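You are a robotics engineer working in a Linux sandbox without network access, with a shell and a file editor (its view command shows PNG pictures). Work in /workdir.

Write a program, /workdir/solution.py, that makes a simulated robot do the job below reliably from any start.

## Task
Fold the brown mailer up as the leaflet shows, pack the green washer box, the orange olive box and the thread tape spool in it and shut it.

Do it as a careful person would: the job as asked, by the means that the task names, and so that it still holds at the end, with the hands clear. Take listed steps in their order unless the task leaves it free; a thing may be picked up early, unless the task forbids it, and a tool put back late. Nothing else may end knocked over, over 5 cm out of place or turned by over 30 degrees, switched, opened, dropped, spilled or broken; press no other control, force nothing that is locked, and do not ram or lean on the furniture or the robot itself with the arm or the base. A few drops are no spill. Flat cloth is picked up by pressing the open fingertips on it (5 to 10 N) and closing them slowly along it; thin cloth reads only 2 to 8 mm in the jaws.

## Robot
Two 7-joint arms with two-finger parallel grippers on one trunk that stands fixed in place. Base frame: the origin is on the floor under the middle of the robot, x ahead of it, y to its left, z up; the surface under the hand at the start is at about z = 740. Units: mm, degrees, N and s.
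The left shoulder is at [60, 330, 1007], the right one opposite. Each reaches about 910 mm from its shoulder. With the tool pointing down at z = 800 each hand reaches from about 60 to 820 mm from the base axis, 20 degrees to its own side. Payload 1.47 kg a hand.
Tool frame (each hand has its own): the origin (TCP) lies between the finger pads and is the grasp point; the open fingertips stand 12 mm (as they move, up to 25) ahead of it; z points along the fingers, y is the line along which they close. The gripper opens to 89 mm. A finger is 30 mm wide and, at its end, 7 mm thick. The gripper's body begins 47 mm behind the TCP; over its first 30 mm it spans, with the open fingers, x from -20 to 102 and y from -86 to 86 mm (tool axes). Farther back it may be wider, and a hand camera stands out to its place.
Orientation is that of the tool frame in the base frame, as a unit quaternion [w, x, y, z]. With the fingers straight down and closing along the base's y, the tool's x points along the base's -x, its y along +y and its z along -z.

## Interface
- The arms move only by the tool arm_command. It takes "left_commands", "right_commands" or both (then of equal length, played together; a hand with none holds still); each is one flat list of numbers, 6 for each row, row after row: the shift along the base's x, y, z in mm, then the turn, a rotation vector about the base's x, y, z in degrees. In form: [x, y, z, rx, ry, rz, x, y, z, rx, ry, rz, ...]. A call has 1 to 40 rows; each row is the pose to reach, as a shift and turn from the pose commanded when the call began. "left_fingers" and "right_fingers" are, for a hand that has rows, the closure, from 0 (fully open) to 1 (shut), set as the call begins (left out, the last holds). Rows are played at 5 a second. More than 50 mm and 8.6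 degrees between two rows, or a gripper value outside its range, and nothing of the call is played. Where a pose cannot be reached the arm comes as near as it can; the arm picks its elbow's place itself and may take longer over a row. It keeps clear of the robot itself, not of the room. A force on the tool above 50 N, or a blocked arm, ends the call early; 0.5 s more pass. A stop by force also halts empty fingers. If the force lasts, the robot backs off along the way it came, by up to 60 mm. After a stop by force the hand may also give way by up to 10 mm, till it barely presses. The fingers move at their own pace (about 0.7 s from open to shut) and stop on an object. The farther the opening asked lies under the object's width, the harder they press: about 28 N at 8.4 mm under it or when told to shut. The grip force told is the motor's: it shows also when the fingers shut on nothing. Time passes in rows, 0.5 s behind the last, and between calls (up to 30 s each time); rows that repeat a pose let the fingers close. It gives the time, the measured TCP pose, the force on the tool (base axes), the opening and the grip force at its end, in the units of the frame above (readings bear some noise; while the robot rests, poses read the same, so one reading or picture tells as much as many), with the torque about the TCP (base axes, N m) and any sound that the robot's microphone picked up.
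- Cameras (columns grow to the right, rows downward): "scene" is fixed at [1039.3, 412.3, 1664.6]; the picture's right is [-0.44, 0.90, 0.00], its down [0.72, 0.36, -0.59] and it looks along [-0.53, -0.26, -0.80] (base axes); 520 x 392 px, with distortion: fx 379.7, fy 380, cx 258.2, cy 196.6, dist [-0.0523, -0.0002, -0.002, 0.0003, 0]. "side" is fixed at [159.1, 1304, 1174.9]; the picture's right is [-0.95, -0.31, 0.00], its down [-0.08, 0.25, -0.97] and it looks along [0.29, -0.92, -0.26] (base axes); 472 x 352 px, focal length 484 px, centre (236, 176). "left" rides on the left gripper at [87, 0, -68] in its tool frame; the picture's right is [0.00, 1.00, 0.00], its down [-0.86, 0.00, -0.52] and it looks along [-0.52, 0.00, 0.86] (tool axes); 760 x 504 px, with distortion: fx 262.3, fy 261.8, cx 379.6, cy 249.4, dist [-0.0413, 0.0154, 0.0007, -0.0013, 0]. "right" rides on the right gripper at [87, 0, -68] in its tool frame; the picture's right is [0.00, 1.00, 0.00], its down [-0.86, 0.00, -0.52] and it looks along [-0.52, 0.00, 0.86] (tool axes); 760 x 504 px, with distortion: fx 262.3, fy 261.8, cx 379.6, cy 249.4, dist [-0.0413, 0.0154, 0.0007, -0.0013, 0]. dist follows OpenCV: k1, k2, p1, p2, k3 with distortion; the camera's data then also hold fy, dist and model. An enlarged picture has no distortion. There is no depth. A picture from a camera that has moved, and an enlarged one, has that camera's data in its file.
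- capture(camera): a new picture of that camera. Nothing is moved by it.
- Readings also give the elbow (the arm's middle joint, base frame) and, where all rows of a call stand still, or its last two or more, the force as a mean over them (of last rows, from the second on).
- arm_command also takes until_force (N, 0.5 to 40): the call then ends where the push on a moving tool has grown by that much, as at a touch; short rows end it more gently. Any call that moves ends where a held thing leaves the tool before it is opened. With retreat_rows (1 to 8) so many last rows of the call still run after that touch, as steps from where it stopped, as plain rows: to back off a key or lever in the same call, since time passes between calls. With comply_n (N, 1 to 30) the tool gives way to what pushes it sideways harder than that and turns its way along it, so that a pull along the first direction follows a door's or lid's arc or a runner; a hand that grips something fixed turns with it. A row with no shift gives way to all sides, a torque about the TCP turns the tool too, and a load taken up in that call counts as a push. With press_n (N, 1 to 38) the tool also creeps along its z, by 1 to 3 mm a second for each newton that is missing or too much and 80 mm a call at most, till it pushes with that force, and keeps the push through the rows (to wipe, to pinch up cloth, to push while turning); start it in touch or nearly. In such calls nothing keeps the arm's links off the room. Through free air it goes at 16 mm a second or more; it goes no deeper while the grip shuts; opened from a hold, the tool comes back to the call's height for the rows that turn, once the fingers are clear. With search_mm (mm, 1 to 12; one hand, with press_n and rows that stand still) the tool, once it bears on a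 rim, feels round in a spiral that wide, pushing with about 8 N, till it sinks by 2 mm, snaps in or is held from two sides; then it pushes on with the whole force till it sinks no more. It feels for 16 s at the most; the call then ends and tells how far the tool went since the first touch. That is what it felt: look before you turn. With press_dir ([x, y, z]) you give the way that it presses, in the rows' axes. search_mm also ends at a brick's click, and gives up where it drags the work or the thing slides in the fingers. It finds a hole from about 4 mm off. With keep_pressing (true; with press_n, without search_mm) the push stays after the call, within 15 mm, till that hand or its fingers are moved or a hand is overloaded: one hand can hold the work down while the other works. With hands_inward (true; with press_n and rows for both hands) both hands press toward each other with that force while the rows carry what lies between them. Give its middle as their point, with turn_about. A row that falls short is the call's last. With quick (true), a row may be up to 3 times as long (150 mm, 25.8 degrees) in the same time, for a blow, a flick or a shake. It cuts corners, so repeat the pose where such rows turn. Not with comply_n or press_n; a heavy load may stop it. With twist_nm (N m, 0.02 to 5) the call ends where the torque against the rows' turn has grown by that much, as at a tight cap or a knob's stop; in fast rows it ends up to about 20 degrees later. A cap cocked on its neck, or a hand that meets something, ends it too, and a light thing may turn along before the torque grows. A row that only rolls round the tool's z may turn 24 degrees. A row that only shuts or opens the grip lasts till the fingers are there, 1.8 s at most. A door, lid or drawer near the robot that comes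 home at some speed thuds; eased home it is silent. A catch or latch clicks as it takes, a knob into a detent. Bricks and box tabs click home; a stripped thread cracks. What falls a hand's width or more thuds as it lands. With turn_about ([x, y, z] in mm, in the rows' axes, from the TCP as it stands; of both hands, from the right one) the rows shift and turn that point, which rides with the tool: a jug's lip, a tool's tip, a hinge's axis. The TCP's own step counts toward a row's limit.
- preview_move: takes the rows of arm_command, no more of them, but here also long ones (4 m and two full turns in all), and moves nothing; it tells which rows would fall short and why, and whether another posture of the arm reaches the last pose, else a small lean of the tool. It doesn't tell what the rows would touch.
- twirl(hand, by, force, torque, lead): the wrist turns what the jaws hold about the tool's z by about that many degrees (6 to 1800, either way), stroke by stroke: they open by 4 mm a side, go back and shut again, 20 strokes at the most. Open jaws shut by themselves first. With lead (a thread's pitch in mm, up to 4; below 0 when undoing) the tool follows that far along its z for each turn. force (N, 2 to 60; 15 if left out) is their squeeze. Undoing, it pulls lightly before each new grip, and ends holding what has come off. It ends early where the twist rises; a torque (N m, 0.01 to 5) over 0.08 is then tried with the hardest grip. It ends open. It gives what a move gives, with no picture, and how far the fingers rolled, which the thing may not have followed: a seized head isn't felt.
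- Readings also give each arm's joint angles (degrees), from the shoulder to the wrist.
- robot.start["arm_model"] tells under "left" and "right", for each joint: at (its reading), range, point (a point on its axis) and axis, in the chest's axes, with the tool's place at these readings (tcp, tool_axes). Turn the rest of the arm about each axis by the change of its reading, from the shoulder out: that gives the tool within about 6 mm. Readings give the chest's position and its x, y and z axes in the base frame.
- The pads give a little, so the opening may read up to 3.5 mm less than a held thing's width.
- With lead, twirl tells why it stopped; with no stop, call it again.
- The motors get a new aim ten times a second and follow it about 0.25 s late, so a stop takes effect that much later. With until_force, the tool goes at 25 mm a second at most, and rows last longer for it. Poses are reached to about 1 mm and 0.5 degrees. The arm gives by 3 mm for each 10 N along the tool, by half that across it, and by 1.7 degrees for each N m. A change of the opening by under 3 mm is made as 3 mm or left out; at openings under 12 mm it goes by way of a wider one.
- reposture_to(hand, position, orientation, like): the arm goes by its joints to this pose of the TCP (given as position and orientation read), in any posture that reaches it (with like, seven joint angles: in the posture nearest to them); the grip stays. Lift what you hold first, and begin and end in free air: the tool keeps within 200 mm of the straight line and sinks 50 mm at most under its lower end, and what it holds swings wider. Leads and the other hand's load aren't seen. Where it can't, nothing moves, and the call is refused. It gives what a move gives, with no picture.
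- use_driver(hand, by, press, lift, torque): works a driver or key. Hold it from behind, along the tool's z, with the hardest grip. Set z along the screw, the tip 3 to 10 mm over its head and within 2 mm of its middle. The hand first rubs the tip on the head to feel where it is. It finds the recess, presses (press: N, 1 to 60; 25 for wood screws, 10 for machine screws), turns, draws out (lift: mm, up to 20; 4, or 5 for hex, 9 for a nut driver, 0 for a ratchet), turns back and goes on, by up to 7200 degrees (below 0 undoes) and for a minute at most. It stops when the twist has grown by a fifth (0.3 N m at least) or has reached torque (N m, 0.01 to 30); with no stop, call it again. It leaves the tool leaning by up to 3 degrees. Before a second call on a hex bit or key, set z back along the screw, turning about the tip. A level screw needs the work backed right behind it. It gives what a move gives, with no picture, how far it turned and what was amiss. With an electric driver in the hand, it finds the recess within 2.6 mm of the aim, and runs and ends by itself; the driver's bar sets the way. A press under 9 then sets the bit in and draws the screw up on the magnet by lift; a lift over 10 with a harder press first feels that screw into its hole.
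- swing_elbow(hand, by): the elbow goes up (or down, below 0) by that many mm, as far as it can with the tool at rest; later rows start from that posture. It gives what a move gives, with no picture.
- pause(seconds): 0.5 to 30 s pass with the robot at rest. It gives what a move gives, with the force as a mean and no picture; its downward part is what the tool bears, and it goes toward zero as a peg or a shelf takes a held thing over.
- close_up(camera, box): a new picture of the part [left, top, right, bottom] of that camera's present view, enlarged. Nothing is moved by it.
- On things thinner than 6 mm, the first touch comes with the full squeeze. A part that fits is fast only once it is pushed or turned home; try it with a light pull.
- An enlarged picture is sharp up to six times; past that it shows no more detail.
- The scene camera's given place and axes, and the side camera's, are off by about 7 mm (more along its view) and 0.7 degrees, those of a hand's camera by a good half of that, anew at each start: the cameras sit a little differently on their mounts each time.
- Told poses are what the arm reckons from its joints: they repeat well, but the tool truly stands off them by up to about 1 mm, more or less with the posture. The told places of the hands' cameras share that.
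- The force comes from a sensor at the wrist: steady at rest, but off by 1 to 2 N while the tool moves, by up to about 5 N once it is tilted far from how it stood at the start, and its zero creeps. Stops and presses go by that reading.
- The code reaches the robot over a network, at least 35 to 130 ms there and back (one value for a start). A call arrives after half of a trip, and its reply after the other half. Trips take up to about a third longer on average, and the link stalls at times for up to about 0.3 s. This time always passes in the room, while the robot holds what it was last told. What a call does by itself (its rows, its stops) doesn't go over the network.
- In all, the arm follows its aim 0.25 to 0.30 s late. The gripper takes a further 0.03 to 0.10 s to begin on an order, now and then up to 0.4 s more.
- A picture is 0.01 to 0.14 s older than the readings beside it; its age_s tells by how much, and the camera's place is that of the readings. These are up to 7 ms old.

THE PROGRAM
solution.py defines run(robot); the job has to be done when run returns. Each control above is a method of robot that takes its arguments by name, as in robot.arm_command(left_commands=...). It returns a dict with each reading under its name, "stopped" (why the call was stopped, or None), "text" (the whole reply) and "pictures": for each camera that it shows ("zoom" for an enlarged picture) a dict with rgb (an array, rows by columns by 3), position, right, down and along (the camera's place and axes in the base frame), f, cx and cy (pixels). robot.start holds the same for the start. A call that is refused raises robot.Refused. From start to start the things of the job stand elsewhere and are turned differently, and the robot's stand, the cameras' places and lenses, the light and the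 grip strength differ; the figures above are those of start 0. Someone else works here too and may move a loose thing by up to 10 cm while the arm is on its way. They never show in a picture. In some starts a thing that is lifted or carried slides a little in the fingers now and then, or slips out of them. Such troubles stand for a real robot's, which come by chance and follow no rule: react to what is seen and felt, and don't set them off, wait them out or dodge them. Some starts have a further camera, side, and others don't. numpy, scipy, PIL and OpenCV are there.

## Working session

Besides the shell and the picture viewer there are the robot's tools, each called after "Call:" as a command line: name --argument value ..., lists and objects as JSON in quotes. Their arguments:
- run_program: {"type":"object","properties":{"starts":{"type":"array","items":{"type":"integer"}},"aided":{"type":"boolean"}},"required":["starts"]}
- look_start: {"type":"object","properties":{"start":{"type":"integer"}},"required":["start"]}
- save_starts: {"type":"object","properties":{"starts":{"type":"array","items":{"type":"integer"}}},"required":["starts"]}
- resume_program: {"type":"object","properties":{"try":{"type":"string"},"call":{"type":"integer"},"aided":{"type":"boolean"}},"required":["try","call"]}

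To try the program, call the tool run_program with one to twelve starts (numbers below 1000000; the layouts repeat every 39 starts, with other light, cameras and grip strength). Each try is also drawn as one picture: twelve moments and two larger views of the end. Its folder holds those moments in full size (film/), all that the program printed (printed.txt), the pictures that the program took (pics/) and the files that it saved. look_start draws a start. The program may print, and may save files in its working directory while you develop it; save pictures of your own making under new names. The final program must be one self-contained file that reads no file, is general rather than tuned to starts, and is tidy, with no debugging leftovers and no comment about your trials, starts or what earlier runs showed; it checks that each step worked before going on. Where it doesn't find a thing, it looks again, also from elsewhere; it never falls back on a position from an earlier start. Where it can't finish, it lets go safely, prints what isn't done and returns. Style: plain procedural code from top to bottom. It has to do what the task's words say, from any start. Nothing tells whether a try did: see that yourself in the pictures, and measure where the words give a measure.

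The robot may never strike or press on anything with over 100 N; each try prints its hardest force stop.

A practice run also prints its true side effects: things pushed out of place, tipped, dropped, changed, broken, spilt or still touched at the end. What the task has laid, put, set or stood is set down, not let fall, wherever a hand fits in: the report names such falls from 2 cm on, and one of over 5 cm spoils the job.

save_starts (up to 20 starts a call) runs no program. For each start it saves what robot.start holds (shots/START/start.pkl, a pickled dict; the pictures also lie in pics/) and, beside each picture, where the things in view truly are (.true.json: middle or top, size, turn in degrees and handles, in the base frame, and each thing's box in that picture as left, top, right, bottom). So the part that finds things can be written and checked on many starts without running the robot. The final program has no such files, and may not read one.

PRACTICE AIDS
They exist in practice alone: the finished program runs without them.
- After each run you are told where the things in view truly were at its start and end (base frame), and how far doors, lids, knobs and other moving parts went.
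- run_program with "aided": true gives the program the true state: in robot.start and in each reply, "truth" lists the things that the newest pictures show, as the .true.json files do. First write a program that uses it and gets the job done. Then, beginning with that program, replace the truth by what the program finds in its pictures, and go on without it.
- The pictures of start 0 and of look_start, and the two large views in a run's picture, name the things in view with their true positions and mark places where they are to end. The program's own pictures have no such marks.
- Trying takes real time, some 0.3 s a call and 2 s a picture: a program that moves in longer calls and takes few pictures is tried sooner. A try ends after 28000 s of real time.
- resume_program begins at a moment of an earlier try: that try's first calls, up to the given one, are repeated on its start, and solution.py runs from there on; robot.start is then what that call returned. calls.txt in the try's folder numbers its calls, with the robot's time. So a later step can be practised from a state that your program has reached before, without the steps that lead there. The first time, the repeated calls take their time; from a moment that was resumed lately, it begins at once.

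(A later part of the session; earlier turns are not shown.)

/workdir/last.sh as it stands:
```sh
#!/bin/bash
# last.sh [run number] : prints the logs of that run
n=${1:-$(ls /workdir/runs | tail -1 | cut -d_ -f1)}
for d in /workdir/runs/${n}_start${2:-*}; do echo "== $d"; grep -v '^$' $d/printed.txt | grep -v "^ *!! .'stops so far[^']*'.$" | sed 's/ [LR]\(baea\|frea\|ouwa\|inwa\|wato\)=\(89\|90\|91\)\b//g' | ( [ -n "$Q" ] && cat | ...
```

Call:
run_program --starts '[79,54,56,57,58,60,61,62]' --aided true

```text
start 79: the program ran to its end; ended at 807 s after 412 calls; force stops 0; side effects: none; picture: runs/043_start79/film.png
truly, at the start (base frame, mm): brown mailer middle [626.0, -73.0, 741.0], turned 91.0 degrees; green washer box middle [619.0, 235.0, 748.0], turned -5.0 degrees; brown mailer inside top [622.0, -73.0, 743.0], turned 91.0 degrees; orange olive box middle [496.0, 157.0, 748.0], turned 46.0 degrees; thread tape spool middle [568.0, -460.0, 748.0], turned 63.0 degrees; brown mailer left inner wall middle [631.0, -276.0, 741.0], turned to 0.0 degrees (shut 90.0, open 0.0); brown mailer left wall top middle [630.0, -239.0, 741.0], turned to 0.0 degrees (shut 90.0, open 0.0); brown mailer left outer wall middle [629.0, -201.0, 741.0], turned to -0.0 degrees (shut 90.0, open 0.0); brown mailer left back ear middle [539.0, -190.0, 741.0], turned to 0.0 degrees (shut 90.0, open 0.0); brown mailer left front ear middle [718.0, -186.0, 741.0], turned to -0.0 degrees (shut 90.0, open 0.0); brown mailer left lid wing middle [448.0, -185.0, 741.0], turned to 0.0 degrees (shut 90.0, open 0.0); brown mailer back wall middle [535.0, -75.0, 741.0], turned to -0.0 degrees (shut 90.0, open 0.0); brown mailer right lid wing middle [443.0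, 30.0, 741.0], turned to 0.0 degrees (shut 90.0, open 0.0); brown mailer right back ear middle [533.0, 40.0, 741.0], turned to 0.0 degrees (shut 90.0, open 0.0); brown mailer front wall middle [717.0, -71.0, 741.0], turned to 0.0 degrees (shut 90.0, open 0.0); brown mailer lid middle [446.0, -78.0, 741.0], turned to -0.0 degrees (shut 90.0, open 0.0)
truly, at the end (base frame, mm): brown mailer middle [486.0, -44.0, 741.0], turned -98.0 degrees; green washer box middle [512.0, -59.0, 751.0], turned -97.0 degrees; brown mailer inside top [490.0, -44.0, 743.0], turned -98.0 degrees; orange olive box middle [477.0, 2.0, 751.0], turned -8.0 degrees; thread tape spool middle [465.0, -64.0, 751.0], turned 161.0 degrees; brown mailer left wall top middle [499.0, 45.0, 811.0], turned to 89.0 degrees (shut 90.0, open 0.0); brown mailer left outer wall middle [499.0, 49.0, 776.0], turned to 89.6 degrees (shut 90.0, open 0.0); brown mailer left lid wing middle [499.0, 37.0, 784.0], turned to 91.4 degrees (shut 90.0, open 0.0); brown mailer left inner wall middle [498.0, 42.0, 777.0], turned to 90.4 degrees (shut 90.0, open 0.0); brown mailer left front ear middle [467.0, 50.0, 775.0], turned to 89.5 degrees (shut 90.0, open 0.0); brown mailer right wall top middle [473.0, -133.0, 811.0], turned to 89.0 degrees (shut 90.0, open 0.0); brown mailer left back ear middle [529.0, 41.0, 774.0], turned to 89.5 degrees (shut 90.0, open 0.0); brown mailer right lid wing middle [475.0, -124.0, 784.0], turned to 92.1 degrees (shut 90.0, open 0.0); brown mailer right outer wall middle [472.0, -136.0, 776.0], turned to 89.6 degrees (shut 90.0, open 0.0); brown mailer right front ear middle [441.0, -128.0, 775.0], turned to 89.5 degrees (shut 90.0, open 0.0); brown mailer right inner wall middle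 [473.0, -129.0, 777.0], turned to 90.4 degrees (shut 90.0, open 0.0)
truly, parts that move: brown mailer left inner wall turns from 90 (shut) to 0 (open) degrees: 0 at the start, 0 to 108.9 on the way, 90.4 at the end; brown mailer left wall top turns from 90 (shut) to 0 (open) degrees: 0 at the start, 0 to 99 on the way, 89 at the end; brown mailer left outer wall turns from 90 (shut) to 0 (open) degrees: -0 at the start, -0 to 90.4 on the way, 89.6 at the end; brown mailer left back ear turns from 90 (shut) to 0 (open) degrees: 0 at the start, -5 to 141.2 on the way, 89.5 at the end; brown mailer left front ear turns from 90 (shut) to 0 (open) degrees: -0 at the start, -1.3 to 156.8 on the way, 89.5 at the end; brown mailer left lid wing turns from 90 (shut) to 0 (open) degrees: 0 at the start, -0.5 to 168.8 on the way, 91.4 at the end; brown mailer back wall turns from 90 (shut) to 0 (open) degrees: -0 at the start, -0 to 116.8 on the way, 90.9 at the end; brown mailer right lid wing turns from 90 (shut) to 0 (open) degrees: 0 at the start, -0.2 to 165.8 on the way, 92.1 at the end

start 54: the program ran to its end; ended at 733 s after 384 calls; force stops 0; side effects: none; picture: runs/043_start54/film.png
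truly, at the start (base frame, mm): brown mailer middle [592.0, -126.0, 741.0], turned -89.0 degrees; green washer box middle [612.0, 213.0, 748.0], turned -118.0 degrees; brown mailer inside top [596.0, -126.0, 743.0], turned -89.0 degrees; orange olive box middle [497.0, 248.0, 748.0], turned 104.0 degrees; thread tape spool middle [675.0, -478.0, 748.0], turned -50.0 degrees; brown mailer left front ear middle [500.0, -12.0, 741.0], turned to -0.0 degrees (shut 90.0, open 0.0); brown mailer left inner wall middle [588.0, 77.0, 741.0], turned to 0.0 degrees (shut 90.0, open 0.0); brown mailer left wall top middle [589.0, 40.0, 741.0], turned to 0.0 degrees (shut 90.0, open 0.0); brown mailer left outer wall middle [590.0, 2.0, 741.0], turned to -0.0 degrees (shut 90.0, open 0.0); brown mailer right front ear middle [504.0, -242.0, 741.0], turned to -0.0 degrees (shut 90.0, open 0.0); brown mailer front wall middle [501.0, -127.0, 741.0], turned to 0.0 degrees (shut 90.0, open 0.0); brown mailer left back ear middle [679.0, -9.0, 741.0], turned to 0.0 degrees (shut 90.0, open 0.0); brown mailer right outer wall middle [594.0, -254.0, 741.0], turned to -0.0 degrees (shut 90.0, open 0.0); brown mailer right wall top middle [595.0, -292.0, 741.0], turned to 0.0 degrees (shut 90.0, open 0.0); brown mailer right inner wall middle [595.0, -329.0, 741.0], turned to 0.0 degrees (shut 90.0, open 0.0); brown mailer back wall middle [683.0, -124.0, 741.0], turned to -0.0 degrees (shut 90.0, open 0.0)
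truly, at the end (base frame, mm): brown mailer middle [487.0, -43.0, 741.0], turned -98.0 degrees; green washer box middle [516.0, -59.0, 751.0], turned 82.0 degrees; brown mailer inside top [491.0, -44.0, 743.0], turned -98.0 degrees; orange olive box middle [480.0, 4.0, 751.0], turned -10.0 degrees; thread tape spool middle [469.0, -63.0, 751.0], turned 65.0 degrees; brown mailer left wall top middle [500.0, 46.0, 811.0], turned to 87.8 degrees (shut 90.0, open 0.0); brown mailer left outer wall middle [501.0, 49.0, 776.0], turned to 89.6 degrees (shut 90.0, open 0.0); brown mailer left lid wing middle [500.0, 37.0, 783.0], turned to 91.3 degrees (shut 90.0, open 0.0); brown mailer left front ear middle [469.0, 50.0, 775.0], turned to 89.5 degrees (shut 90.0, open 0.0); brown mailer left inner wall middle [500.0, 42.0, 777.0], turned to 91.6 degrees (shut 90.0, open 0.0); brown mailer right wall top middle [474.0, -133.0, 811.0], turned to 88.6 degrees (shut 90.0, open 0.0); brown mailer left back ear middle [530.0, 41.0, 774.0], turned to 89.5 degrees (shut 90.0, open 0.0); brown mailer right lid wing middle [476.0, -124.0, 783.0], turned to 91.8 degrees (shut 90.0, open 0.0); brown mailer right outer wall middle [473.0, -136.0, 776.0], turned to 89.6 degrees (shut 90.0, open 0.0); brown mailer right inner wall middle [474.0, -129.0, 777.0], turned to 90.8 degrees (shut 90.0, open 0.0); brown mailer right front ear middle [443.0, -128.0, 775.0], turned to 89.5 degrees (shut 90.0, open 0.0)
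truly, parts that move: brown mailer left front ear turns from 90 (shut) to 0 (open) degrees: -0 at the start, -1.5 to 156.5 on the way, 89.5 at the end; brown mailer left inner wall turns from 90 (shut) to 0 (open) degrees: 0 at the start, 0 to 110.1 on the way, 91.6 at the end; brown mailer left wall top turns from 90 (shut) to 0 (open) degrees: 0 at the start, 0 to 97.5 on the way, 87.8 at the end; brown mailer left outer wall turns from 90 (shut) to 0 (open) degrees: -0 at the start, -0 to 90.4 on the way, 89.6 at the end; brown mailer right front ear turns from 90 (shut) to 0 (open) degrees: -0 at the start, -1.5 to 156.5 on the way, 89.5 at the end; brown mailer front wall turns from 90 (shut) to 0 (open) degrees: 0 at the start, -0.3 to 136.3 on the way, 89.3 at the end; brown mailer left back ear turns from 90 (shut) to 0 (open) degrees: 0 at the start, -4.1 to 137.7 on the way, 89.5 at the end; brown mailer right outer wall turns from 90 (shut) to 0 (open) degrees: -0 at the start, -0 to 90.4 on the way, 89.6 at the end

start 56: the program ran to its end; ended at 691 s after 359 calls; force stops 0; side effects: none; picture: runs/043_start56/film.png
truly, at the start (base frame, mm): brown mailer middle [560.0, 77.0, 741.0], turned -94.0 degrees; green washer box middle [483.0, 517.0, 748.0], turned -149.0 degrees; brown mailer inside top [564.0, 77.0, 743.0], turned -94.0 degrees; orange olive box middle [706.0, 261.0, 748.0], turned 99.0 degrees; thread tape spool middle [602.0, -230.0, 748.0], turned -15.0 degrees; brown mailer left inner wall middle [576.0, 280.0, 741.0], turned to 0.0 degrees (shut 90.0, open 0.0); brown mailer right front ear middle [462.0, -31.0, 741.0], turned to -0.0 degrees (shut 90.0, open 0.0); brown mailer left wall top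 middle [573.0, 243.0, 741.0], turned to 0.0 degrees (shut 90.0, open 0.0); brown mailer left front ear middle [479.0, 199.0, 741.0], turned to -0.0 degrees (shut 90.0, open 0.0); brown mailer left outer wall middle [570.0, 205.0, 741.0], turned to -0.0 degrees (shut 90.0, open 0.0); brown mailer front wall middle [470.0, 84.0, 741.0], turned to 0.0 degrees (shut 90.0, open 0.0); brown mailer right outer wall middle [550.0, -50.0, 741.0], turned to -0.0 degrees (shut 90.0, open 0.0); brown mailer right wall top middle [547.0, -88.0, 741.0], turned to 0.0 degrees (shut 90.0, open 0.0); brown mailer right inner wall middle [544.0, -125.0, 741.0], turned to 0.0 degrees (shut 90.0, open 0.0); brown mailer left back ear middle [658.0, 185.0, 741.0], turned to 0.0 degrees (shut 90.0, open 0.0); brown mailer right back ear middle [640.0, -44.0, 741.0], turned to 0.0 degrees (shut 90.0, open 0.0)
truly, at the end (base frame, mm): brown mailer middle [436.0, -14.0, 741.0], turned -92.0 degrees; green washer box middle [464.0, -27.0, 751.0], turned 88.0 degrees; brown mailer inside top [440.0, -14.0, 743.0], turned -92.0 degrees; orange olive box middle [424.0, 32.0, 751.0], turned -2.0 degrees; thread tape spool middle [418.0, -36.0, 751.0], turned 69.0 degrees; brown mailer left wall top middle [440.0, 76.0, 811.0], turned to 89.5 degrees (shut 90.0, open 0.0); brown mailer left outer wall middle [440.0, 79.0, 776.0], turned to 89.6 degrees (shut 90.0, open 0.0); brown mailer left lid wing middle [441.0, 67.0, 783.0], turned to 90.9 degrees (shut 90.0, open 0.0); brown mailer left front ear middle [408.0, 77.0, 775.0], turned to 89.5 degrees (shut 90.0, open 0.0); brown mailer left inner wall middle [440.0, 72.0, 777.0], turned to 89.9 degrees (shut 90.0, open 0.0); brown mailer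 right wall top middle [432.0, -104.0, 811.0], turned to 90.4 degrees (shut 90.0, open 0.0); brown mailer left back ear middle [470.0, 75.0, 774.0], turned to 89.5 degrees (shut 90.0, open 0.0); brown mailer right outer wall middle [432.0, -107.0, 776.0], turned to 89.6 degrees (shut 90.0, open 0.0); brown mailer right lid wing middle [434.0, -95.0, 783.0], turned to 91.9 degrees (shut 90.0, open 0.0); brown mailer right front ear middle [401.0, -103.0, 775.0], turned to 89.5 degrees (shut 90.0, open 0.0); brown mailer right inner wall middle [432.0, -100.0, 777.0], turned to 89.0 degrees (shut 90.0, open 0.0)
truly, parts that move: brown mailer left inner wall turns from 90 (shut) to 0 (open) degrees: 0 at the start, 0 to 109.1 on the way, 89.9 at the end; brown mailer right front ear turns from 90 (shut) to 0 (open) degrees: -0 at the start, -1.5 to 156.6 on the way, 89.5 at the end; brown mailer left wall top turns from 90 (shut) to 0 (open) degrees: 0 at the start, 0 to 99.3 on the way, 89.5 at the end; brown mailer left front ear turns from 90 (shut) to 0 (open) degrees: -0 at the start, -1.5 to 155.2 on the way, 89.5 at the end; brown mailer left outer wall turns from 90 (shut) to 0 (open) degrees: -0 at the start, -0 to 90.4 on the way, 89.6 at the end; brown mailer front wall turns from 90 (shut) to 0 (open) degrees: 0 at the start, 0 to 136.3 on the way, 89.3 at the end; brown mailer right outer wall turns from 90 (shut) to 0 (open) degrees: -0 at the start, -0 to 90.4 on the way, 89.6 at the end; brown mailer right wall top turns from 90 (shut) to 0 (open) degrees: 0 at the start, 0 to 99.3 on the way, 90.4 at the end

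start 57: the program ran to its end; ended at 344 s after 182 calls; force stops 0; side effects: spares mailer front is still touched; spares mailer left front ear is still touched; spares mailer right back ear is still touched; picture: runs/043_start57/film.png
truly, at the start (base frame, mm): brown mailer middle [501.0, 13.0, 741.0], turned -100.0 degrees; green washer box middle [463.0, 330.0, 748.0], turned -95.0 degrees; brown mailer inside top [505.0, 12.0, 743.0], turned -100.0 degrees; orange olive box middle [660.0, 239.0, 748.0], turned 58.0 degrees; thread tape spool middle [541.0, -308.0, 748.0], turned 62.0 degrees; brown mailer right back ear middle [569.0, -116.0, 741.0], turned to 0.0 degrees (shut 90.0, open 0.0); brown mailer right inner wall middle [465.0, -187.0, 741.0], turned to 0.0 degrees (shut 90.0, open 0.0); brown mailer right wall top middle [471.0, -151.0, 741.0], turned to 0.0 degrees (shut 90.0, open 0.0); brown mailer right lid wing middle [659.0, -125.0, 741.0], turned to 0.0 degrees (shut 90.0, open 0.0); brown mailer right outer wall middle [478.0, -113.0, 741.0], turned to -0.0 degrees (shut 90.0, open 0.0); brown mailer back wall middle [590.0, -3.0, 741.0], turned to -0.0 degrees (shut 90.0, open 0.0); brown mailer right front ear middle [392.0, -85.0, 741.0], turned to -0.0 degrees (shut 90.0, open 0.0); brown mailer lid middle [678.0, -19.0, 741.0], turned to -0.0 degrees (shut 90.0, open 0.0); brown mailer left front ear middle [433.0, 142.0, 741.0], turned to -0.0 degrees (shut 90.0, open 0.0); brown mailer left wall top middle [530.0, 176.0, 741.0], turned to 0.0 degrees (shut 90.0, open 0.0); brown mailer left inner wall middle [536.0, 213.0, 741.0], turned to 0.0 degrees (shut 90.0, open 0.0)
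truly, at the end (base frame, mm): brown mailer middle [460.0, 9.0, 741.0], turned -94.0 degrees; green washer box middle [538.0, 331.0, 748.0], turned -94.0 degrees; brown mailer inside top [464.0, 9.0, 743.0], turned -94.0 degrees; orange olive box middle [654.0, 330.0, 748.0], turned 60.0 degrees; thread tape spool middle [541.0, -308.0, 748.0], turned 62.0 degrees; brown mailer left front ear middle [415.0, 94.0, 782.0], turned to 107.4 degrees (shut 90.0, open 0.0); brown mailer right back ear middle [484.0, -85.0, 773.0], turned to 84.5 degrees (shut 90.0, open 0.0); brown mailer right front ear middle [403.0, -88.0, 781.0], turned to 64.9 degrees (shut 90.0, open 0.0); brown mailer right outer wall middle [452.0, -119.0, 741.0], turned to 0.0 degrees (shut 90.0, open 0.0); brown mailer left outer wall middle [467.0, 137.0, 741.0], turned to 0.0 degrees (shut 90.0, open 0.0); brown mailer right wall top middle [449.0, -156.0, 742.0], turned to 0.2 degrees (shut 90.0, open 0.0); brown mailer front wall middle [388.0, 14.0, 772.0], turned to 63.9 degrees (shut 90.0, open 0.0); brown mailer left back ear middle [497.0, 105.0, 774.0], turned to 72.3 degrees (shut 90.0, open 0.0); brown mailer right lid wing middle [517.0, -102.0, 864.0], turned to -0.1 degrees (shut 90.0, open 0.0); brown mailer left wall top middle [470.0, 175.0, 742.0], turned to 0.9 degrees (shut 90.0, open 0.0); brown mailer back wall middle [514.0, 6.0, 776.0], turned to 92.5 degrees (shut 90.0, open 0.0)
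truly, parts that move: brown mailer right back ear turns from 90 (shut) to 0 (open) degrees: 0 at the start, -1.3 to 142.8 on the way, 84.5 at the end; brown mailer right inner wall turns from 90 (shut) to 0 (open) degrees: 0 at the start, -0.1 to 0 on the way, 0 at the end; brown mailer right wall top turns from 90 (shut) to 0 (open) degrees: 0 at the start, -0.2 to 0.2 on the way, 0.2 at the end; brown mailer right lid wing turns from 90 (shut) to 0 (open) degrees: 0 at the start, -0.1 to 0.5 on the way, -0.1 at the end; brown mailer right outer wall turns from 90 (shut) to 0 (open) degrees: -0 at the start, -0 to 2 on the way, 0 at the end; brown mailer back wall turns from 90 (shut) to 0 (open) degrees: -0 at the start, -0 to 92.5 on the way, 92.5 at the end; brown mailer right front ear turns from 90 (shut) to 0 (open) degrees: -0 at the start, -1.8 to 156.5 on the way, 64.9 at the end; brown mailer lid turns from 90 (shut) to 0 (open) degrees: -0 at the start, -16.8 to 1.8 on the way, -16.2 at the end

start 58: the program ran to its end; ended at 746 s after 383 calls; force stops 0; side effects: none; picture: runs/043_start58/film.png
truly, at the start (base frame, mm): brown mailer middle [487.0, 201.0, 741.0], turned -100.0 degrees; green washer box middle [473.0, 513.0, 748.0], turned -25.0 degrees; brown mailer inside top [490.0, 200.0, 743.0], turned -100.0 degrees; orange olive box middle [601.0, 513.0, 748.0], turned 83.0 degrees; thread tape spool middle [579.0, -74.0, 748.0], turned 162.0 degrees; brown mailer right inner wall middle [453.0, 0.0, 741.0], turned to 0.0 degrees (shut 90.0, open 0.0); brown mailer right wall top middle [459.0, 37.0, 741.0], turned to 0.0 degrees (shut 90.0, open 0.0); brown mailer right outer wall middle [465.0, 74.0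, 741.0], turned to -0.0 degrees (shut 90.0, open 0.0); brown mailer right back ear middle [556.0, 72.0, 741.0], turned to 0.0 degrees (shut 90.0, open 0.0); brown mailer right front ear middle [379.0, 102.0, 741.0], turned to -0.0 degrees (shut 90.0, open 0.0); brown mailer right lid wing middle [646.0, 64.0, 741.0], turned to 0.0 degrees (shut 90.0, open 0.0); brown mailer left inner wall middle [520.0, 401.0, 741.0], turned to 0.0 degrees (shut 90.0, open 0.0); brown mailer back wall middle [576.0, 185.0, 741.0], turned to -0.0 degrees (shut 90.0, open 0.0); brown mailer left front ear middle [417.0, 329.0, 741.0], turned to -0.0 degrees (shut 90.0, open 0.0); brown mailer front wall middle [397.0, 216.0, 741.0], turned to 0.0 degrees (shut 90.0, open 0.0); brown mailer left wall top middle [514.0, 364.0, 741.0], turned to 0.0 degrees (shut 90.0, open 0.0)
truly, at the end (base frame, mm): brown mailer middle [438.0, -14.0, 741.0], turned -93.0 degrees; green washer box middle [468.0, -25.0, 751.0], turned -91.0 degrees; brown mailer inside top [442.0, -15.0, 743.0], turned -93.0 degrees; orange olive box middle [428.0, 32.0, 751.0], turned -2.0 degrees; thread tape spool middle [422.0, -34.0, 751.0], turned -115.0 degrees; brown mailer left wall top middle [442.0, 76.0, 811.0], turned to 89.1 degrees (shut 90.0, open 0.0); brown mailer left outer wall middle [442.0, 79.0, 776.0], turned to 89.6 degrees (shut 90.0, open 0.0); brown mailer left lid wing middle [443.0, 67.0, 784.0], turned to 90.7 degrees (shut 90.0, open 0.0); brown mailer right wall top middle [433.0, -105.0, 811.0], turned to 88.8 degrees (shut 90.0, open 0.0); brown mailer left front ear middle [410.0, 77.0, 775.0], turned to 89.5 degrees (shut 90.0, open 0.0); brown mailer left inner wall middle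 [442.0, 72.0, 777.0], turned to 90.3 degrees (shut 90.0, open 0.0); brown mailer left back ear middle [473.0, 74.0, 774.0], turned to 89.5 degrees (shut 90.0, open 0.0); brown mailer right lid wing middle [435.0, -95.0, 784.0], turned to 92.9 degrees (shut 90.0, open 0.0); brown mailer right outer wall middle [433.0, -108.0, 776.0], turned to 89.6 degrees (shut 90.0, open 0.0); brown mailer right front ear middle [402.0, -103.0, 775.0], turned to 89.5 degrees (shut 90.0, open 0.0); brown mailer right inner wall middle [434.0, -101.0, 777.0], turned to 90.6 degrees (shut 90.0, open 0.0)
truly, parts that move: brown mailer right inner wall turns from 90 (shut) to 0 (open) degrees: 0 at the start, 0 to 109.5 on the way, 90.6 at the end; brown mailer right wall top turns from 90 (shut) to 0 (open) degrees: 0 at the start, 0 to 99.2 on the way, 88.8 at the end; brown mailer right outer wall turns from 90 (shut) to 0 (open) degrees: -0 at the start, -0 to 90.4 on the way, 89.6 at the end; brown mailer right back ear turns from 90 (shut) to 0 (open) degrees: 0 at the start, -1.1 to 143.7 on the way, 89.5 at the end; brown mailer right front ear turns from 90 (shut) to 0 (open) degrees: -0 at the start, -1.7 to 158.2 on the way, 89.5 at the end; brown mailer right lid wing turns from 90 (shut) to 0 (open) degrees: 0 at the start, -0.1 to 168.7 on the way, 92.9 at the end; brown mailer left inner wall turns from 90 (shut) to 0 (open) degrees: 0 at the start, 0 to 108.6 on the way, 90.3 at the end; brown mailer back wall turns from 90 (shut) to 0 (open) degrees: -0 at the start, -0 to 116.2 on the way, 91.1 at the end

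start 60: the program ran to its end; ended at 171 s after 94 calls; force stops 0; side effects: spares mailer front is still touched; spares mailer back is still touched; picture: runs/043_start60/film.png
truly, at the start (base frame, mm): brown mailer middle [667.0, 11.0, 741.0], turned 123.0 degrees; green washer box middle [680.0, 238.0, 748.0], turned -161.0 degrees; brown mailer inside top [663.0, 9.0, 743.0], turned 123.0 degrees; orange olive box middle [548.0, 353.0, 748.0], turned 167.0 degrees; thread tape spool middle [725.0, -322.0, 748.0], turned -111.0 degrees; brown mailer tuck flap middle [443.0, -133.0, 741.0], turned to -0.0 degrees (shut 90.0, open 0.0); brown mailer lid middle [515.0, -86.0, 741.0], turned to -0.0 degrees (shut 90.0, open 0.0); brown mailer left lid wing middle [573.0, -177.0, 741.0], turned to 0.0 degrees (shut 90.0, open 0.0); brown mailer right lid wing middle [457.0, 4.0, 741.0], turned to 0.0 degrees (shut 90.0, open 0.0); brown mailer back wall middle [590.0, -38.0, 741.0], turned to -0.0 degrees (shut 90.0, open 0.0); brown mailer right inner wall middle [557.0, 182.0, 741.0], turned to 0.0 degrees (shut 90.0, open 0.0); brown mailer left back ear middle [653.0, -134.0, 741.0], turned to 0.0 degrees (shut 90.0, open 0.0); brown mailer right wall top middle [577.0, 151.0, 741.0], turned to 0.0 degrees (shut 90.0, open 0.0); brown mailer right back ear middle [529.0, 59.0, 741.0], turned to 0.0 degrees (shut 90.0, open 0.0); brown mailer right outer wall middle [598.0, 119.0, 741.0], turned to -0.0 degrees (shut 90.0, open 0.0); brown mailer right front ear middle [680.0, 156.0, 741.0], turned to -0.0 degrees (shut 90.0, open 0.0)
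truly, at the end (base frame, mm): brown mailer middle [525.0, 13.0, 798.0], turned -92.0 degrees; green washer box middle [688.0, 304.0, 748.0], turned -162.0 degrees; brown mailer inside top [527.0, 13.0, 794.0], turned -92.0 degrees; orange olive box middle [548.0, 353.0, 748.0], turned 167.0 degrees; thread tape spool middle [725.0, -322.0, 748.0], turned -111.0 degrees; brown mailer back wall middle [560.0, 12.0, 741.0], turned to 89.5 degrees (shut 90.0, open 0.0); brown mailer front wall middle [524.0, 13.0, 889.0], turned to -0.5 degrees (shut 90.0, open 0.0); brown mailer right front ear middle [520.0, -102.0, 888.0], turned to 0.0 degrees (shut 90.0, open 0.0); brown mailer left back ear middle [563.0, 127.0, 742.0], turned to 0.2 degrees (shut 90.0, open 0.0); brown mailer lid middle [649.0, 9.0, 742.0], turned to 0.5 degrees (shut 90.0, open 0.0); brown mailer left outer wall middle [530.0, 141.0, 798.0], turned to 0.8 degrees (shut 90.0, open 0.0); brown mailer left lid wing middle [653.0, 117.0, 742.0], turned to 0.3 degrees (shut 90.0, open 0.0); brown mailer left wall top middle [532.0, 179.0, 798.0], turned to 0.0 degrees (shut 90.0, open 0.0); brown mailer right back ear middle [555.0, -103.0, 742.0], turned to 0.1 degrees (shut 90.0, open 0.0); brown mailer right outer wall middle [521.0, -115.0, 798.0], turned to 0.3 degrees (shut 90.0, open 0.0); brown mailer left front ear middle [528.0, 128.0, 888.0], turned to 0.0 degrees (shut 90.0, open 0.0)
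truly, parts that move: brown mailer tuck flap turns from 90 (shut) to 0 (open) degrees: -0 at the start, -0 to -0 on the way, 0 at the end; brown mailer lid turns from 90 (shut) to 0 (open) degrees: -0 at the start, -0 to 0.5 on the way, 0.5 at the end; brown mailer left lid wing turns from 90 (shut) to 0 (open) degrees: 0 at the start, 0 to 0.3 on the way, 0.3 at the end; brown mailer right lid wing turns from 90 (shut) to 0 (open) degrees: 0 at the start, 0 to 0.1 on the way, 0.1 at the end; brown mailer back wall turns from 90 (shut) to 0 (open) degrees: -0 at the start, -0 to 89.5 on the way, 89.5 at the end; brown mailer right inner wall turns from 90 (shut) to 0 (open) degrees: 0 at the start, 0 to 0 on the way, 0 at the end; brown mailer left back ear turns from 90 (shut) to 0 (open) degrees: 0 at the start, 0 to 0.2 on the way, 0.2 at the end; brown mailer right wall top turns from 90 (shut) to 0 (open) degrees: 0 at the start, 0 to 0.1 on the way, 0 at the end

start 61: the program ran to its end; ended at 709 s after 357 calls; force stops 0; side effects: none; picture: runs/043_start61/film.png
truly, at the start (base frame, mm): brown mailer middle [535.0, 79.0, 741.0], turned -97.0 degrees; green washer box middle [684.0, 302.0, 748.0], turned -180.0 degrees; brown mailer inside top [539.0, 79.0, 743.0], turned -97.0 degrees; orange olive box middle [588.0, 421.0, 748.0], turned 47.0 degrees; thread tape spool middle [570.0, -223.0, 748.0], turned -6.0 degrees; brown mailer left inner wall middle [559.0, 281.0, 741.0], turned to 0.0 degrees (shut 90.0, open 0.0); brown mailer left wall top middle [555.0, 244.0, 741.0], turned to 0.0 degrees (shut 90.0, open 0.0); brown mailer left front ear middle [460.0, 204.0, 741.0], turned to -0.0 degrees (shut 90.0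, open 0.0); brown mailer left outer wall middle [551.0, 207.0, 741.0], turned to -0.0 degrees (shut 90.0, open 0.0); brown mailer right front ear middle [433.0, -24.0, 741.0], turned to -0.0 degrees (shut 90.0, open 0.0); brown mailer left back ear middle [638.0, 183.0, 741.0], turned to 0.0 degrees (shut 90.0, open 0.0); brown mailer right outer wall middle [520.0, -48.0, 741.0], turned to -0.0 degrees (shut 90.0, open 0.0); brown mailer right wall top middle [516.0, -85.0, 741.0], turned to 0.0 degrees (shut 90.0, open 0.0); brown mailer front wall middle [445.0, 90.0, 741.0], turned to 0.0 degrees (shut 90.0, open 0.0); brown mailer right inner wall middle [511.0, -122.0, 741.0], turned to 0.0 degrees (shut 90.0, open 0.0); brown mailer left lid wing middle [727.0, 165.0, 741.0], turned to 0.0 degrees (shut 90.0, open 0.0)
truly, at the end (base frame, mm): brown mailer middle [433.0, -13.0, 741.0], turned -92.0 degrees; green washer box middle [464.0, -25.0, 751.0], turned 88.0 degrees; brown mailer inside top [437.0, -13.0, 743.0], turned -92.0 degrees; orange olive box middle [418.0, 32.0, 751.0], turned -3.0 degrees; thread tape spool middle [416.0, -36.0, 751.0], turned 79.0 degrees; brown mailer left wall top middle [436.0, 77.0, 811.0], turned to 88.8 degrees (shut 90.0, open 0.0); brown mailer left outer wall middle [436.0, 81.0, 776.0], turned to 89.6 degrees (shut 90.0, open 0.0); brown mailer left lid wing middle [436.0, 68.0, 784.0], turned to 92.2 degrees (shut 90.0, open 0.0); brown mailer left inner wall middle [435.0, 73.0, 777.0], turned to 90.6 degrees (shut 90.0, open 0.0); brown mailer left front ear middle [404.0, 78.0, 775.0], turned to 89.5 degrees (shut 90.0, open 0.0); brown mailer left back ear middle [466.0, 76.0, 774.0], turned to 89.5 degrees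 (shut 90.0, open 0.0); brown mailer right wall top middle [430.0, -103.0, 811.0], turned to 88.3 degrees (shut 90.0, open 0.0); brown mailer right lid wing middle [431.0, -94.0, 784.0], turned to 92.0 degrees (shut 90.0, open 0.0); brown mailer right outer wall middle [430.0, -106.0, 776.0], turned to 89.6 degrees (shut 90.0, open 0.0); brown mailer right front ear middle [398.0, -102.0, 775.0], turned to 89.5 degrees (shut 90.0, open 0.0); brown mailer right inner wall middle [430.0, -99.0, 777.0], turned to 91.1 degrees (shut 90.0, open 0.0)
truly, parts that move: brown mailer left inner wall turns from 90 (shut) to 0 (open) degrees: 0 at the start, 0 to 107.8 on the way, 90.6 at the end; brown mailer left wall top turns from 90 (shut) to 0 (open) degrees: 0 at the start, 0 to 99.4 on the way, 88.8 at the end; brown mailer left front ear turns from 90 (shut) to 0 (open) degrees: -0 at the start, -2 to 157.9 on the way, 89.5 at the end; brown mailer left outer wall turns from 90 (shut) to 0 (open) degrees: -0 at the start, -0 to 90.4 on the way, 89.6 at the end; brown mailer right front ear turns from 90 (shut) to 0 (open) degrees: -0 at the start, -2 to 157.2 on the way, 89.5 at the end; brown mailer left back ear turns from 90 (shut) to 0 (open) degrees: 0 at the start, -5.9 to 142.7 on the way, 89.5 at the end; brown mailer right outer wall turns from 90 (shut) to 0 (open) degrees: -0 at the start, -0 to 90.4 on the way, 89.6 at the end; brown mailer right wall top turns from 90 (shut) to 0 (open) degrees: 0 at the start, 0 to 99.4 on the way, 88.3 at the end

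start 62: the program ran to its end; ended at 694 s after 358 calls; force stops 0; side effects: none; picture: runs/043_start62/film.png
truly, at the start (base frame, mm): brown mailer middle [512.0, 35.0, 741.0], turned -63.0 degrees; green washer box middle [530.0, 330.0, 748.0], turned 10.0 degrees; brown mailer inside top [516.0, 37.0, 743.0], turned -63.0 degrees; orange olive box middle [669.0, 334.0, 748.0], turned -178.0 degrees; thread tape spool middle [671.0, -235.0, 748.0], turned -46.0 degrees; brown mailer left inner wall middle [420.0, 216.0, 741.0], turned to 0.0 degrees (shut 90.0, open 0.0); brown mailer left wall top middle [437.0, 183.0, 741.0], turned to 0.0 degrees (shut 90.0, open 0.0); brown mailer left outer wall middle [454.0, 149.0, 741.0], turned to -0.0 degrees (shut 90.0, open 0.0); brown mailer left back ear middle [539.0, 178.0, 741.0], turned to 0.0 degrees (shut 90.0, open 0.0); brown mailer right front ear middle [484.0, -108.0, 741.0], turned to -0.0 degrees (shut 90.0, open 0.0); brown mailer left front ear middle [380.0, 97.0, 741.0], turned to -0.0 degrees (shut 90.0, open 0.0); brown mailer front wall middle [431.0, -6.0, 741.0], turned to 0.0 degrees (shut 90.0, open 0.0); brown mailer left lid wing middle [624.0, 213.0, 741.0], turned to 0.0 degrees (shut 90.0, open 0.0); brown mailer right outer wall middle [570.0, -79.0, 741.0], turned to -0.0 degrees (shut 90.0, open 0.0); brown mailer right wall top middle [587.0, -113.0, 741.0], turned to 0.0 degrees (shut 90.0, open 0.0); brown mailer right inner wall middle [604.0, -146.0, 741.0], turned to 0.0 degrees (shut 90.0, open 0.0)
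truly, at the end (base frame, mm): brown mailer middle [435.0, -14.0, 741.0], turned -92.0 degrees; green washer box middle [461.0, -26.0, 751.0], turned -92.0 degrees; brown mailer inside top [439.0, -14.0, 743.0], turned -92.0 degrees; orange olive box middle [423.0, 31.0, 751.0], turned -1.0 degrees; thread tape spool middle [415.0, -36.0, 751.0], turned 37.0 degrees; brown mailer left wall top middle [438.0, 76.0, 811.0], turned to 88.5 degrees (shut 90.0, open 0.0); brown mailer left outer wall middle [438.0, 80.0, 776.0], turned to 89.6 degrees (shut 90.0, open 0.0); brown mailer left lid wing middle [439.0, 68.0, 783.0], turned to 91.3 degrees (shut 90.0, open 0.0); brown mailer left inner wall middle [438.0, 73.0, 777.0], turned to 90.9 degrees (shut 90.0, open 0.0); brown mailer right wall top middle [431.0, -104.0, 811.0], turned to 88.8 degrees (shut 90.0, open 0.0); brown mailer left front ear middle [407.0, 78.0, 775.0], turned to 89.5 degrees (shut 90.0, open 0.0); brown mailer left back ear middle [469.0, 75.0, 774.0], turned to 89.5 degrees (shut 90.0, open 0.0); brown mailer right outer wall middle [431.0, -107.0, 776.0], turned to 89.6 degrees (shut 90.0, open 0.0); brown mailer right lid wing middle [432.0, -95.0, 783.0], turned to 91.5 degrees (shut 90.0, open 0.0); brown mailer right front ear middle [399.0, -102.0, 775.0], turned to 89.5 degrees (shut 90.0, open 0.0); brown mailer right inner wall middle [431.0, -100.0, 777.0], turned to 90.6 degrees (shut 90.0, open 0.0)
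truly, parts that move: brown mailer left inner wall turns from 90 (shut) to 0 (open) degrees: 0 at the start, 0 to 109.2 on the way, 90.9 at the end; brown mailer left wall top turns from 90 (shut) to 0 (open) degrees: 0 at the start, 0 to 99.4 on the way, 88.5 at the end; brown mailer left outer wall turns from 90 (shut) to 0 (open) degrees: -0 at the start, -0 to 90.4 on the way, 89.6 at the end; brown mailer left back ear turns from 90 (shut) to 0 (open) degrees: 0 at the start, -4.9 to 140.3 on the way, 89.5 at the end; brown mailer right front ear turns from 90 (shut) to 0 (open) degrees: -0 at the start, -1.7 to 156.3 on the way, 89.5 at the end; brown mailer left front ear turns from 90 (shut) to 0 (open) degrees: -0 at the start, -1.7 to 154.3 on the way, 89.5 at the end; brown mailer front wall turns from 90 (shut) to 0 (open) degrees: 0 at the start, 0 to 136.5 on the way, 89.2 at the end; brown mailer left lid wing turns from 90 (shut) to 0 (open) degrees: 0 at the start, 0 to 167.1 on the way, 91.3 at the end
```

```bash
cd /workdir && python3 odd.py 043; W=230 ./last.sh 043 57 | tail -22; W=230 Q=1 ./last.sh 043 60 | tail -12
```

```text
== 043_start54 DONE {'lay:grasped': 2, 'lay:pegs': 1, 'thread:grasped': 2}
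     thread: slip? next: @ thread tape spool t=513.7 | t [ 618 -423 140] s0.88 ERR [3. 0.] -0
     thread: t jumped [ 677. -477.]->[ 618. -423.]
== 043_start56 DONE {'lay:grasped': 1, 'lay:pegs': 1}
     raise: @ mailer t=170.0 match 0.52 [439.2 2.6 -90. ] ERR [ 0.4 1.4 -0. ] frwa=71/70 bawa=61 li=-0
== 043_start57 ..raise {'lay:grasped': 2, 'lay:pegs': 1, 'raise:grip': 4}
     raise: FAILED the side wall is not in the jaws
== 043_start58 DONE {'lay:grasped': 1, 'lay:pegs': 2, 'orange:grasped': 2}
     orange: o jumped [599. 510.]->[615. 432.]
== 043_start60 ..raise {'lay:grasped': 1, 'lay:pegs': 3}
     raise:  !! ['right hand out of reach, approached as far as the arm can: row 9 (row 9: the arm would meet the other arm; short by 4.0 mm and 1.0 deg
     raise: FAILED a move was cut short: out of reach
== 043_start61 DONE {'lay:grasped': 1, 'lay:pegs': 1}
== 043_start62 DONE {'lay:grasped': 1, 'lay:pegs': 1}
     tuck: @ mailer t=540.5 match 0.72 [437. 1. -88.] ERR [1.2 0.4 0.2] li=-15/-14
== 043_start79 DONE {'lay:grasped': 2, 'lay:pegs': 4}
@ mailer t=198.3 match 0.88 [433.3 1.5 -88.7] ERR [-0.5 2.5 0.4] bawa=60/61
ear t=209.8 | l tip [-60. 46.2 33.5] err [-0.6 0.1 0.3] 0.3d F [-0.7 -0.1 -0.1] op 0.0
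ear t=222.0 | l tip [-61.8 -33.3 22.9] err [-0. -0. 0.4] 0.1d F [-0. 1. -0.4] op 0.0
@ mailer t=232.9 match 0.95 [435.3 1.2 -88.9] ERR [0.6 1.9 0.1] frwa=70/71 bawa=60 li=-2
@ mailer t=237.4 match 0.95 [435.5 1.2 -88.9] ERR [0.8 2. 0.1] frwa=70/71 bawa=60/59 li=-2/-1
grip t=241.4 | l tip [-41.6 -59.3 35.6] err [0.4 0. 0.9] 0.2d F [-0. -0.2 0.7] op 2.9
@ mailer t=242.2 match 0.93 [437.6 1.8 -88.8] ERR [0.8 2. 0.1] bawa=60/59
ear t=253.8 | r tip [59.5 46. 33.9] err [0.2 -0.1 0.5] 0.2d F [1.7 1. -1.3] op 0.0
ear t=266.2 | r tip [62.3 -33. 22.9] err [0.5 0.2 0.4] 0.3d F [-0.1 1.4 -0.7] op 0.0
ears ANG bawa=59 frwa=90 Lbaea=72 Lfrea=82 Rbaea=75 Rfrea=82 ([437.0, 0.0, 742.0], -89.0, 0)
grip t=280.2 | r tip [90.9 15.3 30.6] err [0.4 0.2 -0.3] 0.1d F [1.8 -0.3 -0.4] op 3.1
pushed t=290.1 | r tip [88.9 4.1 4.8] err [-3.4 12. 20.] 2.4d F [2.4 4.9 30.5] op 3.1
pushed ANG bawa=92 frwa=92 Lbaea=72 Lfrea=82 Rbaea=92 Rfrea=92 ([435.0, 1.0, 741.0], -88.0, 0)
settled t=293.2 | r tip [90.9 4.2 5.9] err [0.3 -0.1 0.1] 0.5d F [1.6 -0.9 1.4] op 3.1
pinched ANG bawa=88 frwa=89 li=-17 ([438.0, 2.0, 742.0], -90.0, 1)
down ANG bawa=92 frwa=71 Lfrea=82 Rbaea=82 Rfrea=65 ([462.0, 12.0, 742.0], -97.0, 0)
plough ANG bawa=92 frwa=78 Lbaea=72 Lfrea=98 Rbaea=82 Rfrea=65 Rouwa=2 ([461.0, 11.0, 744.0], -95.0, 2)
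plough ANG bawa=92 frwa=78 Lbaea=72 Lfrea=111 Rbaea=83 Rfrea=65 ([460.0, 10.0, 741.0], -94.0, 0)
squeezed ANG bawa=92 frwa=64 Lbaea=72 Lfrea=108 Rbaea=84 Rfrea=65 ([460.0, 9.0, 741.0], -94.0, 0)
FAILED the side wall is not in the jaws
end t=342.0 | l tip [-93.6 -23.3 20.9] err [-3.5 3.5 6.] 1.0d F [-7.4 3.3 11.3] op 17.6 | r tip [87.9 10.5 23.2] err [-2.6 5.8 17.4] 1.5d F [2.9 -4.4 32.3] op 3.1
failed ANG bawa=92 frwa=64 Lbaea=72 Lfrea=107 Rbaea=84 Rfrea=65 ([460.0, 9.0, 741.0], -94.0, 0)
@ meant t=124.8 [471. 15. -90.]
@ mailer t=129.6 match 0.99 [468.6 15. -91.8] ERR [-0.1 -1. 0.3]
@ mailer t=135.6 match 0.98 [467.8 16.3 -91.9] ERR [-0.8 0.3 0.2]
@ calibrated t=135.6 [467.8 16.1 -91.8] ERR [-0.8 0.1 0.2] edge 381.0 mounts [[-0.6, 3.1, -1.3, -0.2, 0.1, -0.6], [0.4, -1.3, -0.7, 0.2, -0.2, -0.1]]
#raise call=73 t=135.6
nulled t=151.2 | l tip [-30.5 95. 5.3] err [2.2 5.1 14.] 1.5d F [-1.7 -1.3 21.1] op 61.5
@ mailer t=156.5 match 0.98 [470.7 15.2 -91.5] ERR [2. -0.7 0.5]
gripped t=168.6 | l tip [-30.8 92.5 5.4] err [0.1 0.3 0.1] 0.1d F [-1.7 -1.4 22.4] op 62.1 | r tip [35. -5. 138.1] err [-0.1 -1.3 3.2] 0.3d F [1.6 -3.8 5.6] op 3.2
 !! ['right hand out of reach, approached as far as the arm can: row 9 (row 9: the arm would meet the other arm; short by 4.0 mm and 1.0 degrees)']
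FAILED a move was cut short: out of reach
end t=171.1 | l tip [-30.7 92.5 5.2] err [0.1 0.3 0.] 0.2d F [-1.9 -1.4 22.4] op 61.5 q [26 50 1 75 8 72 21] | r tip [35.9 52.9 149.8] err [0. 0. 0.] 0.0d F [1.9 -1.6 3.5] op 3.2 q [31 18 4 102 -2 59 -53]
failed ANG bawa=90 ([525.0, 13.0, 798.0], -92.0, 90)
```

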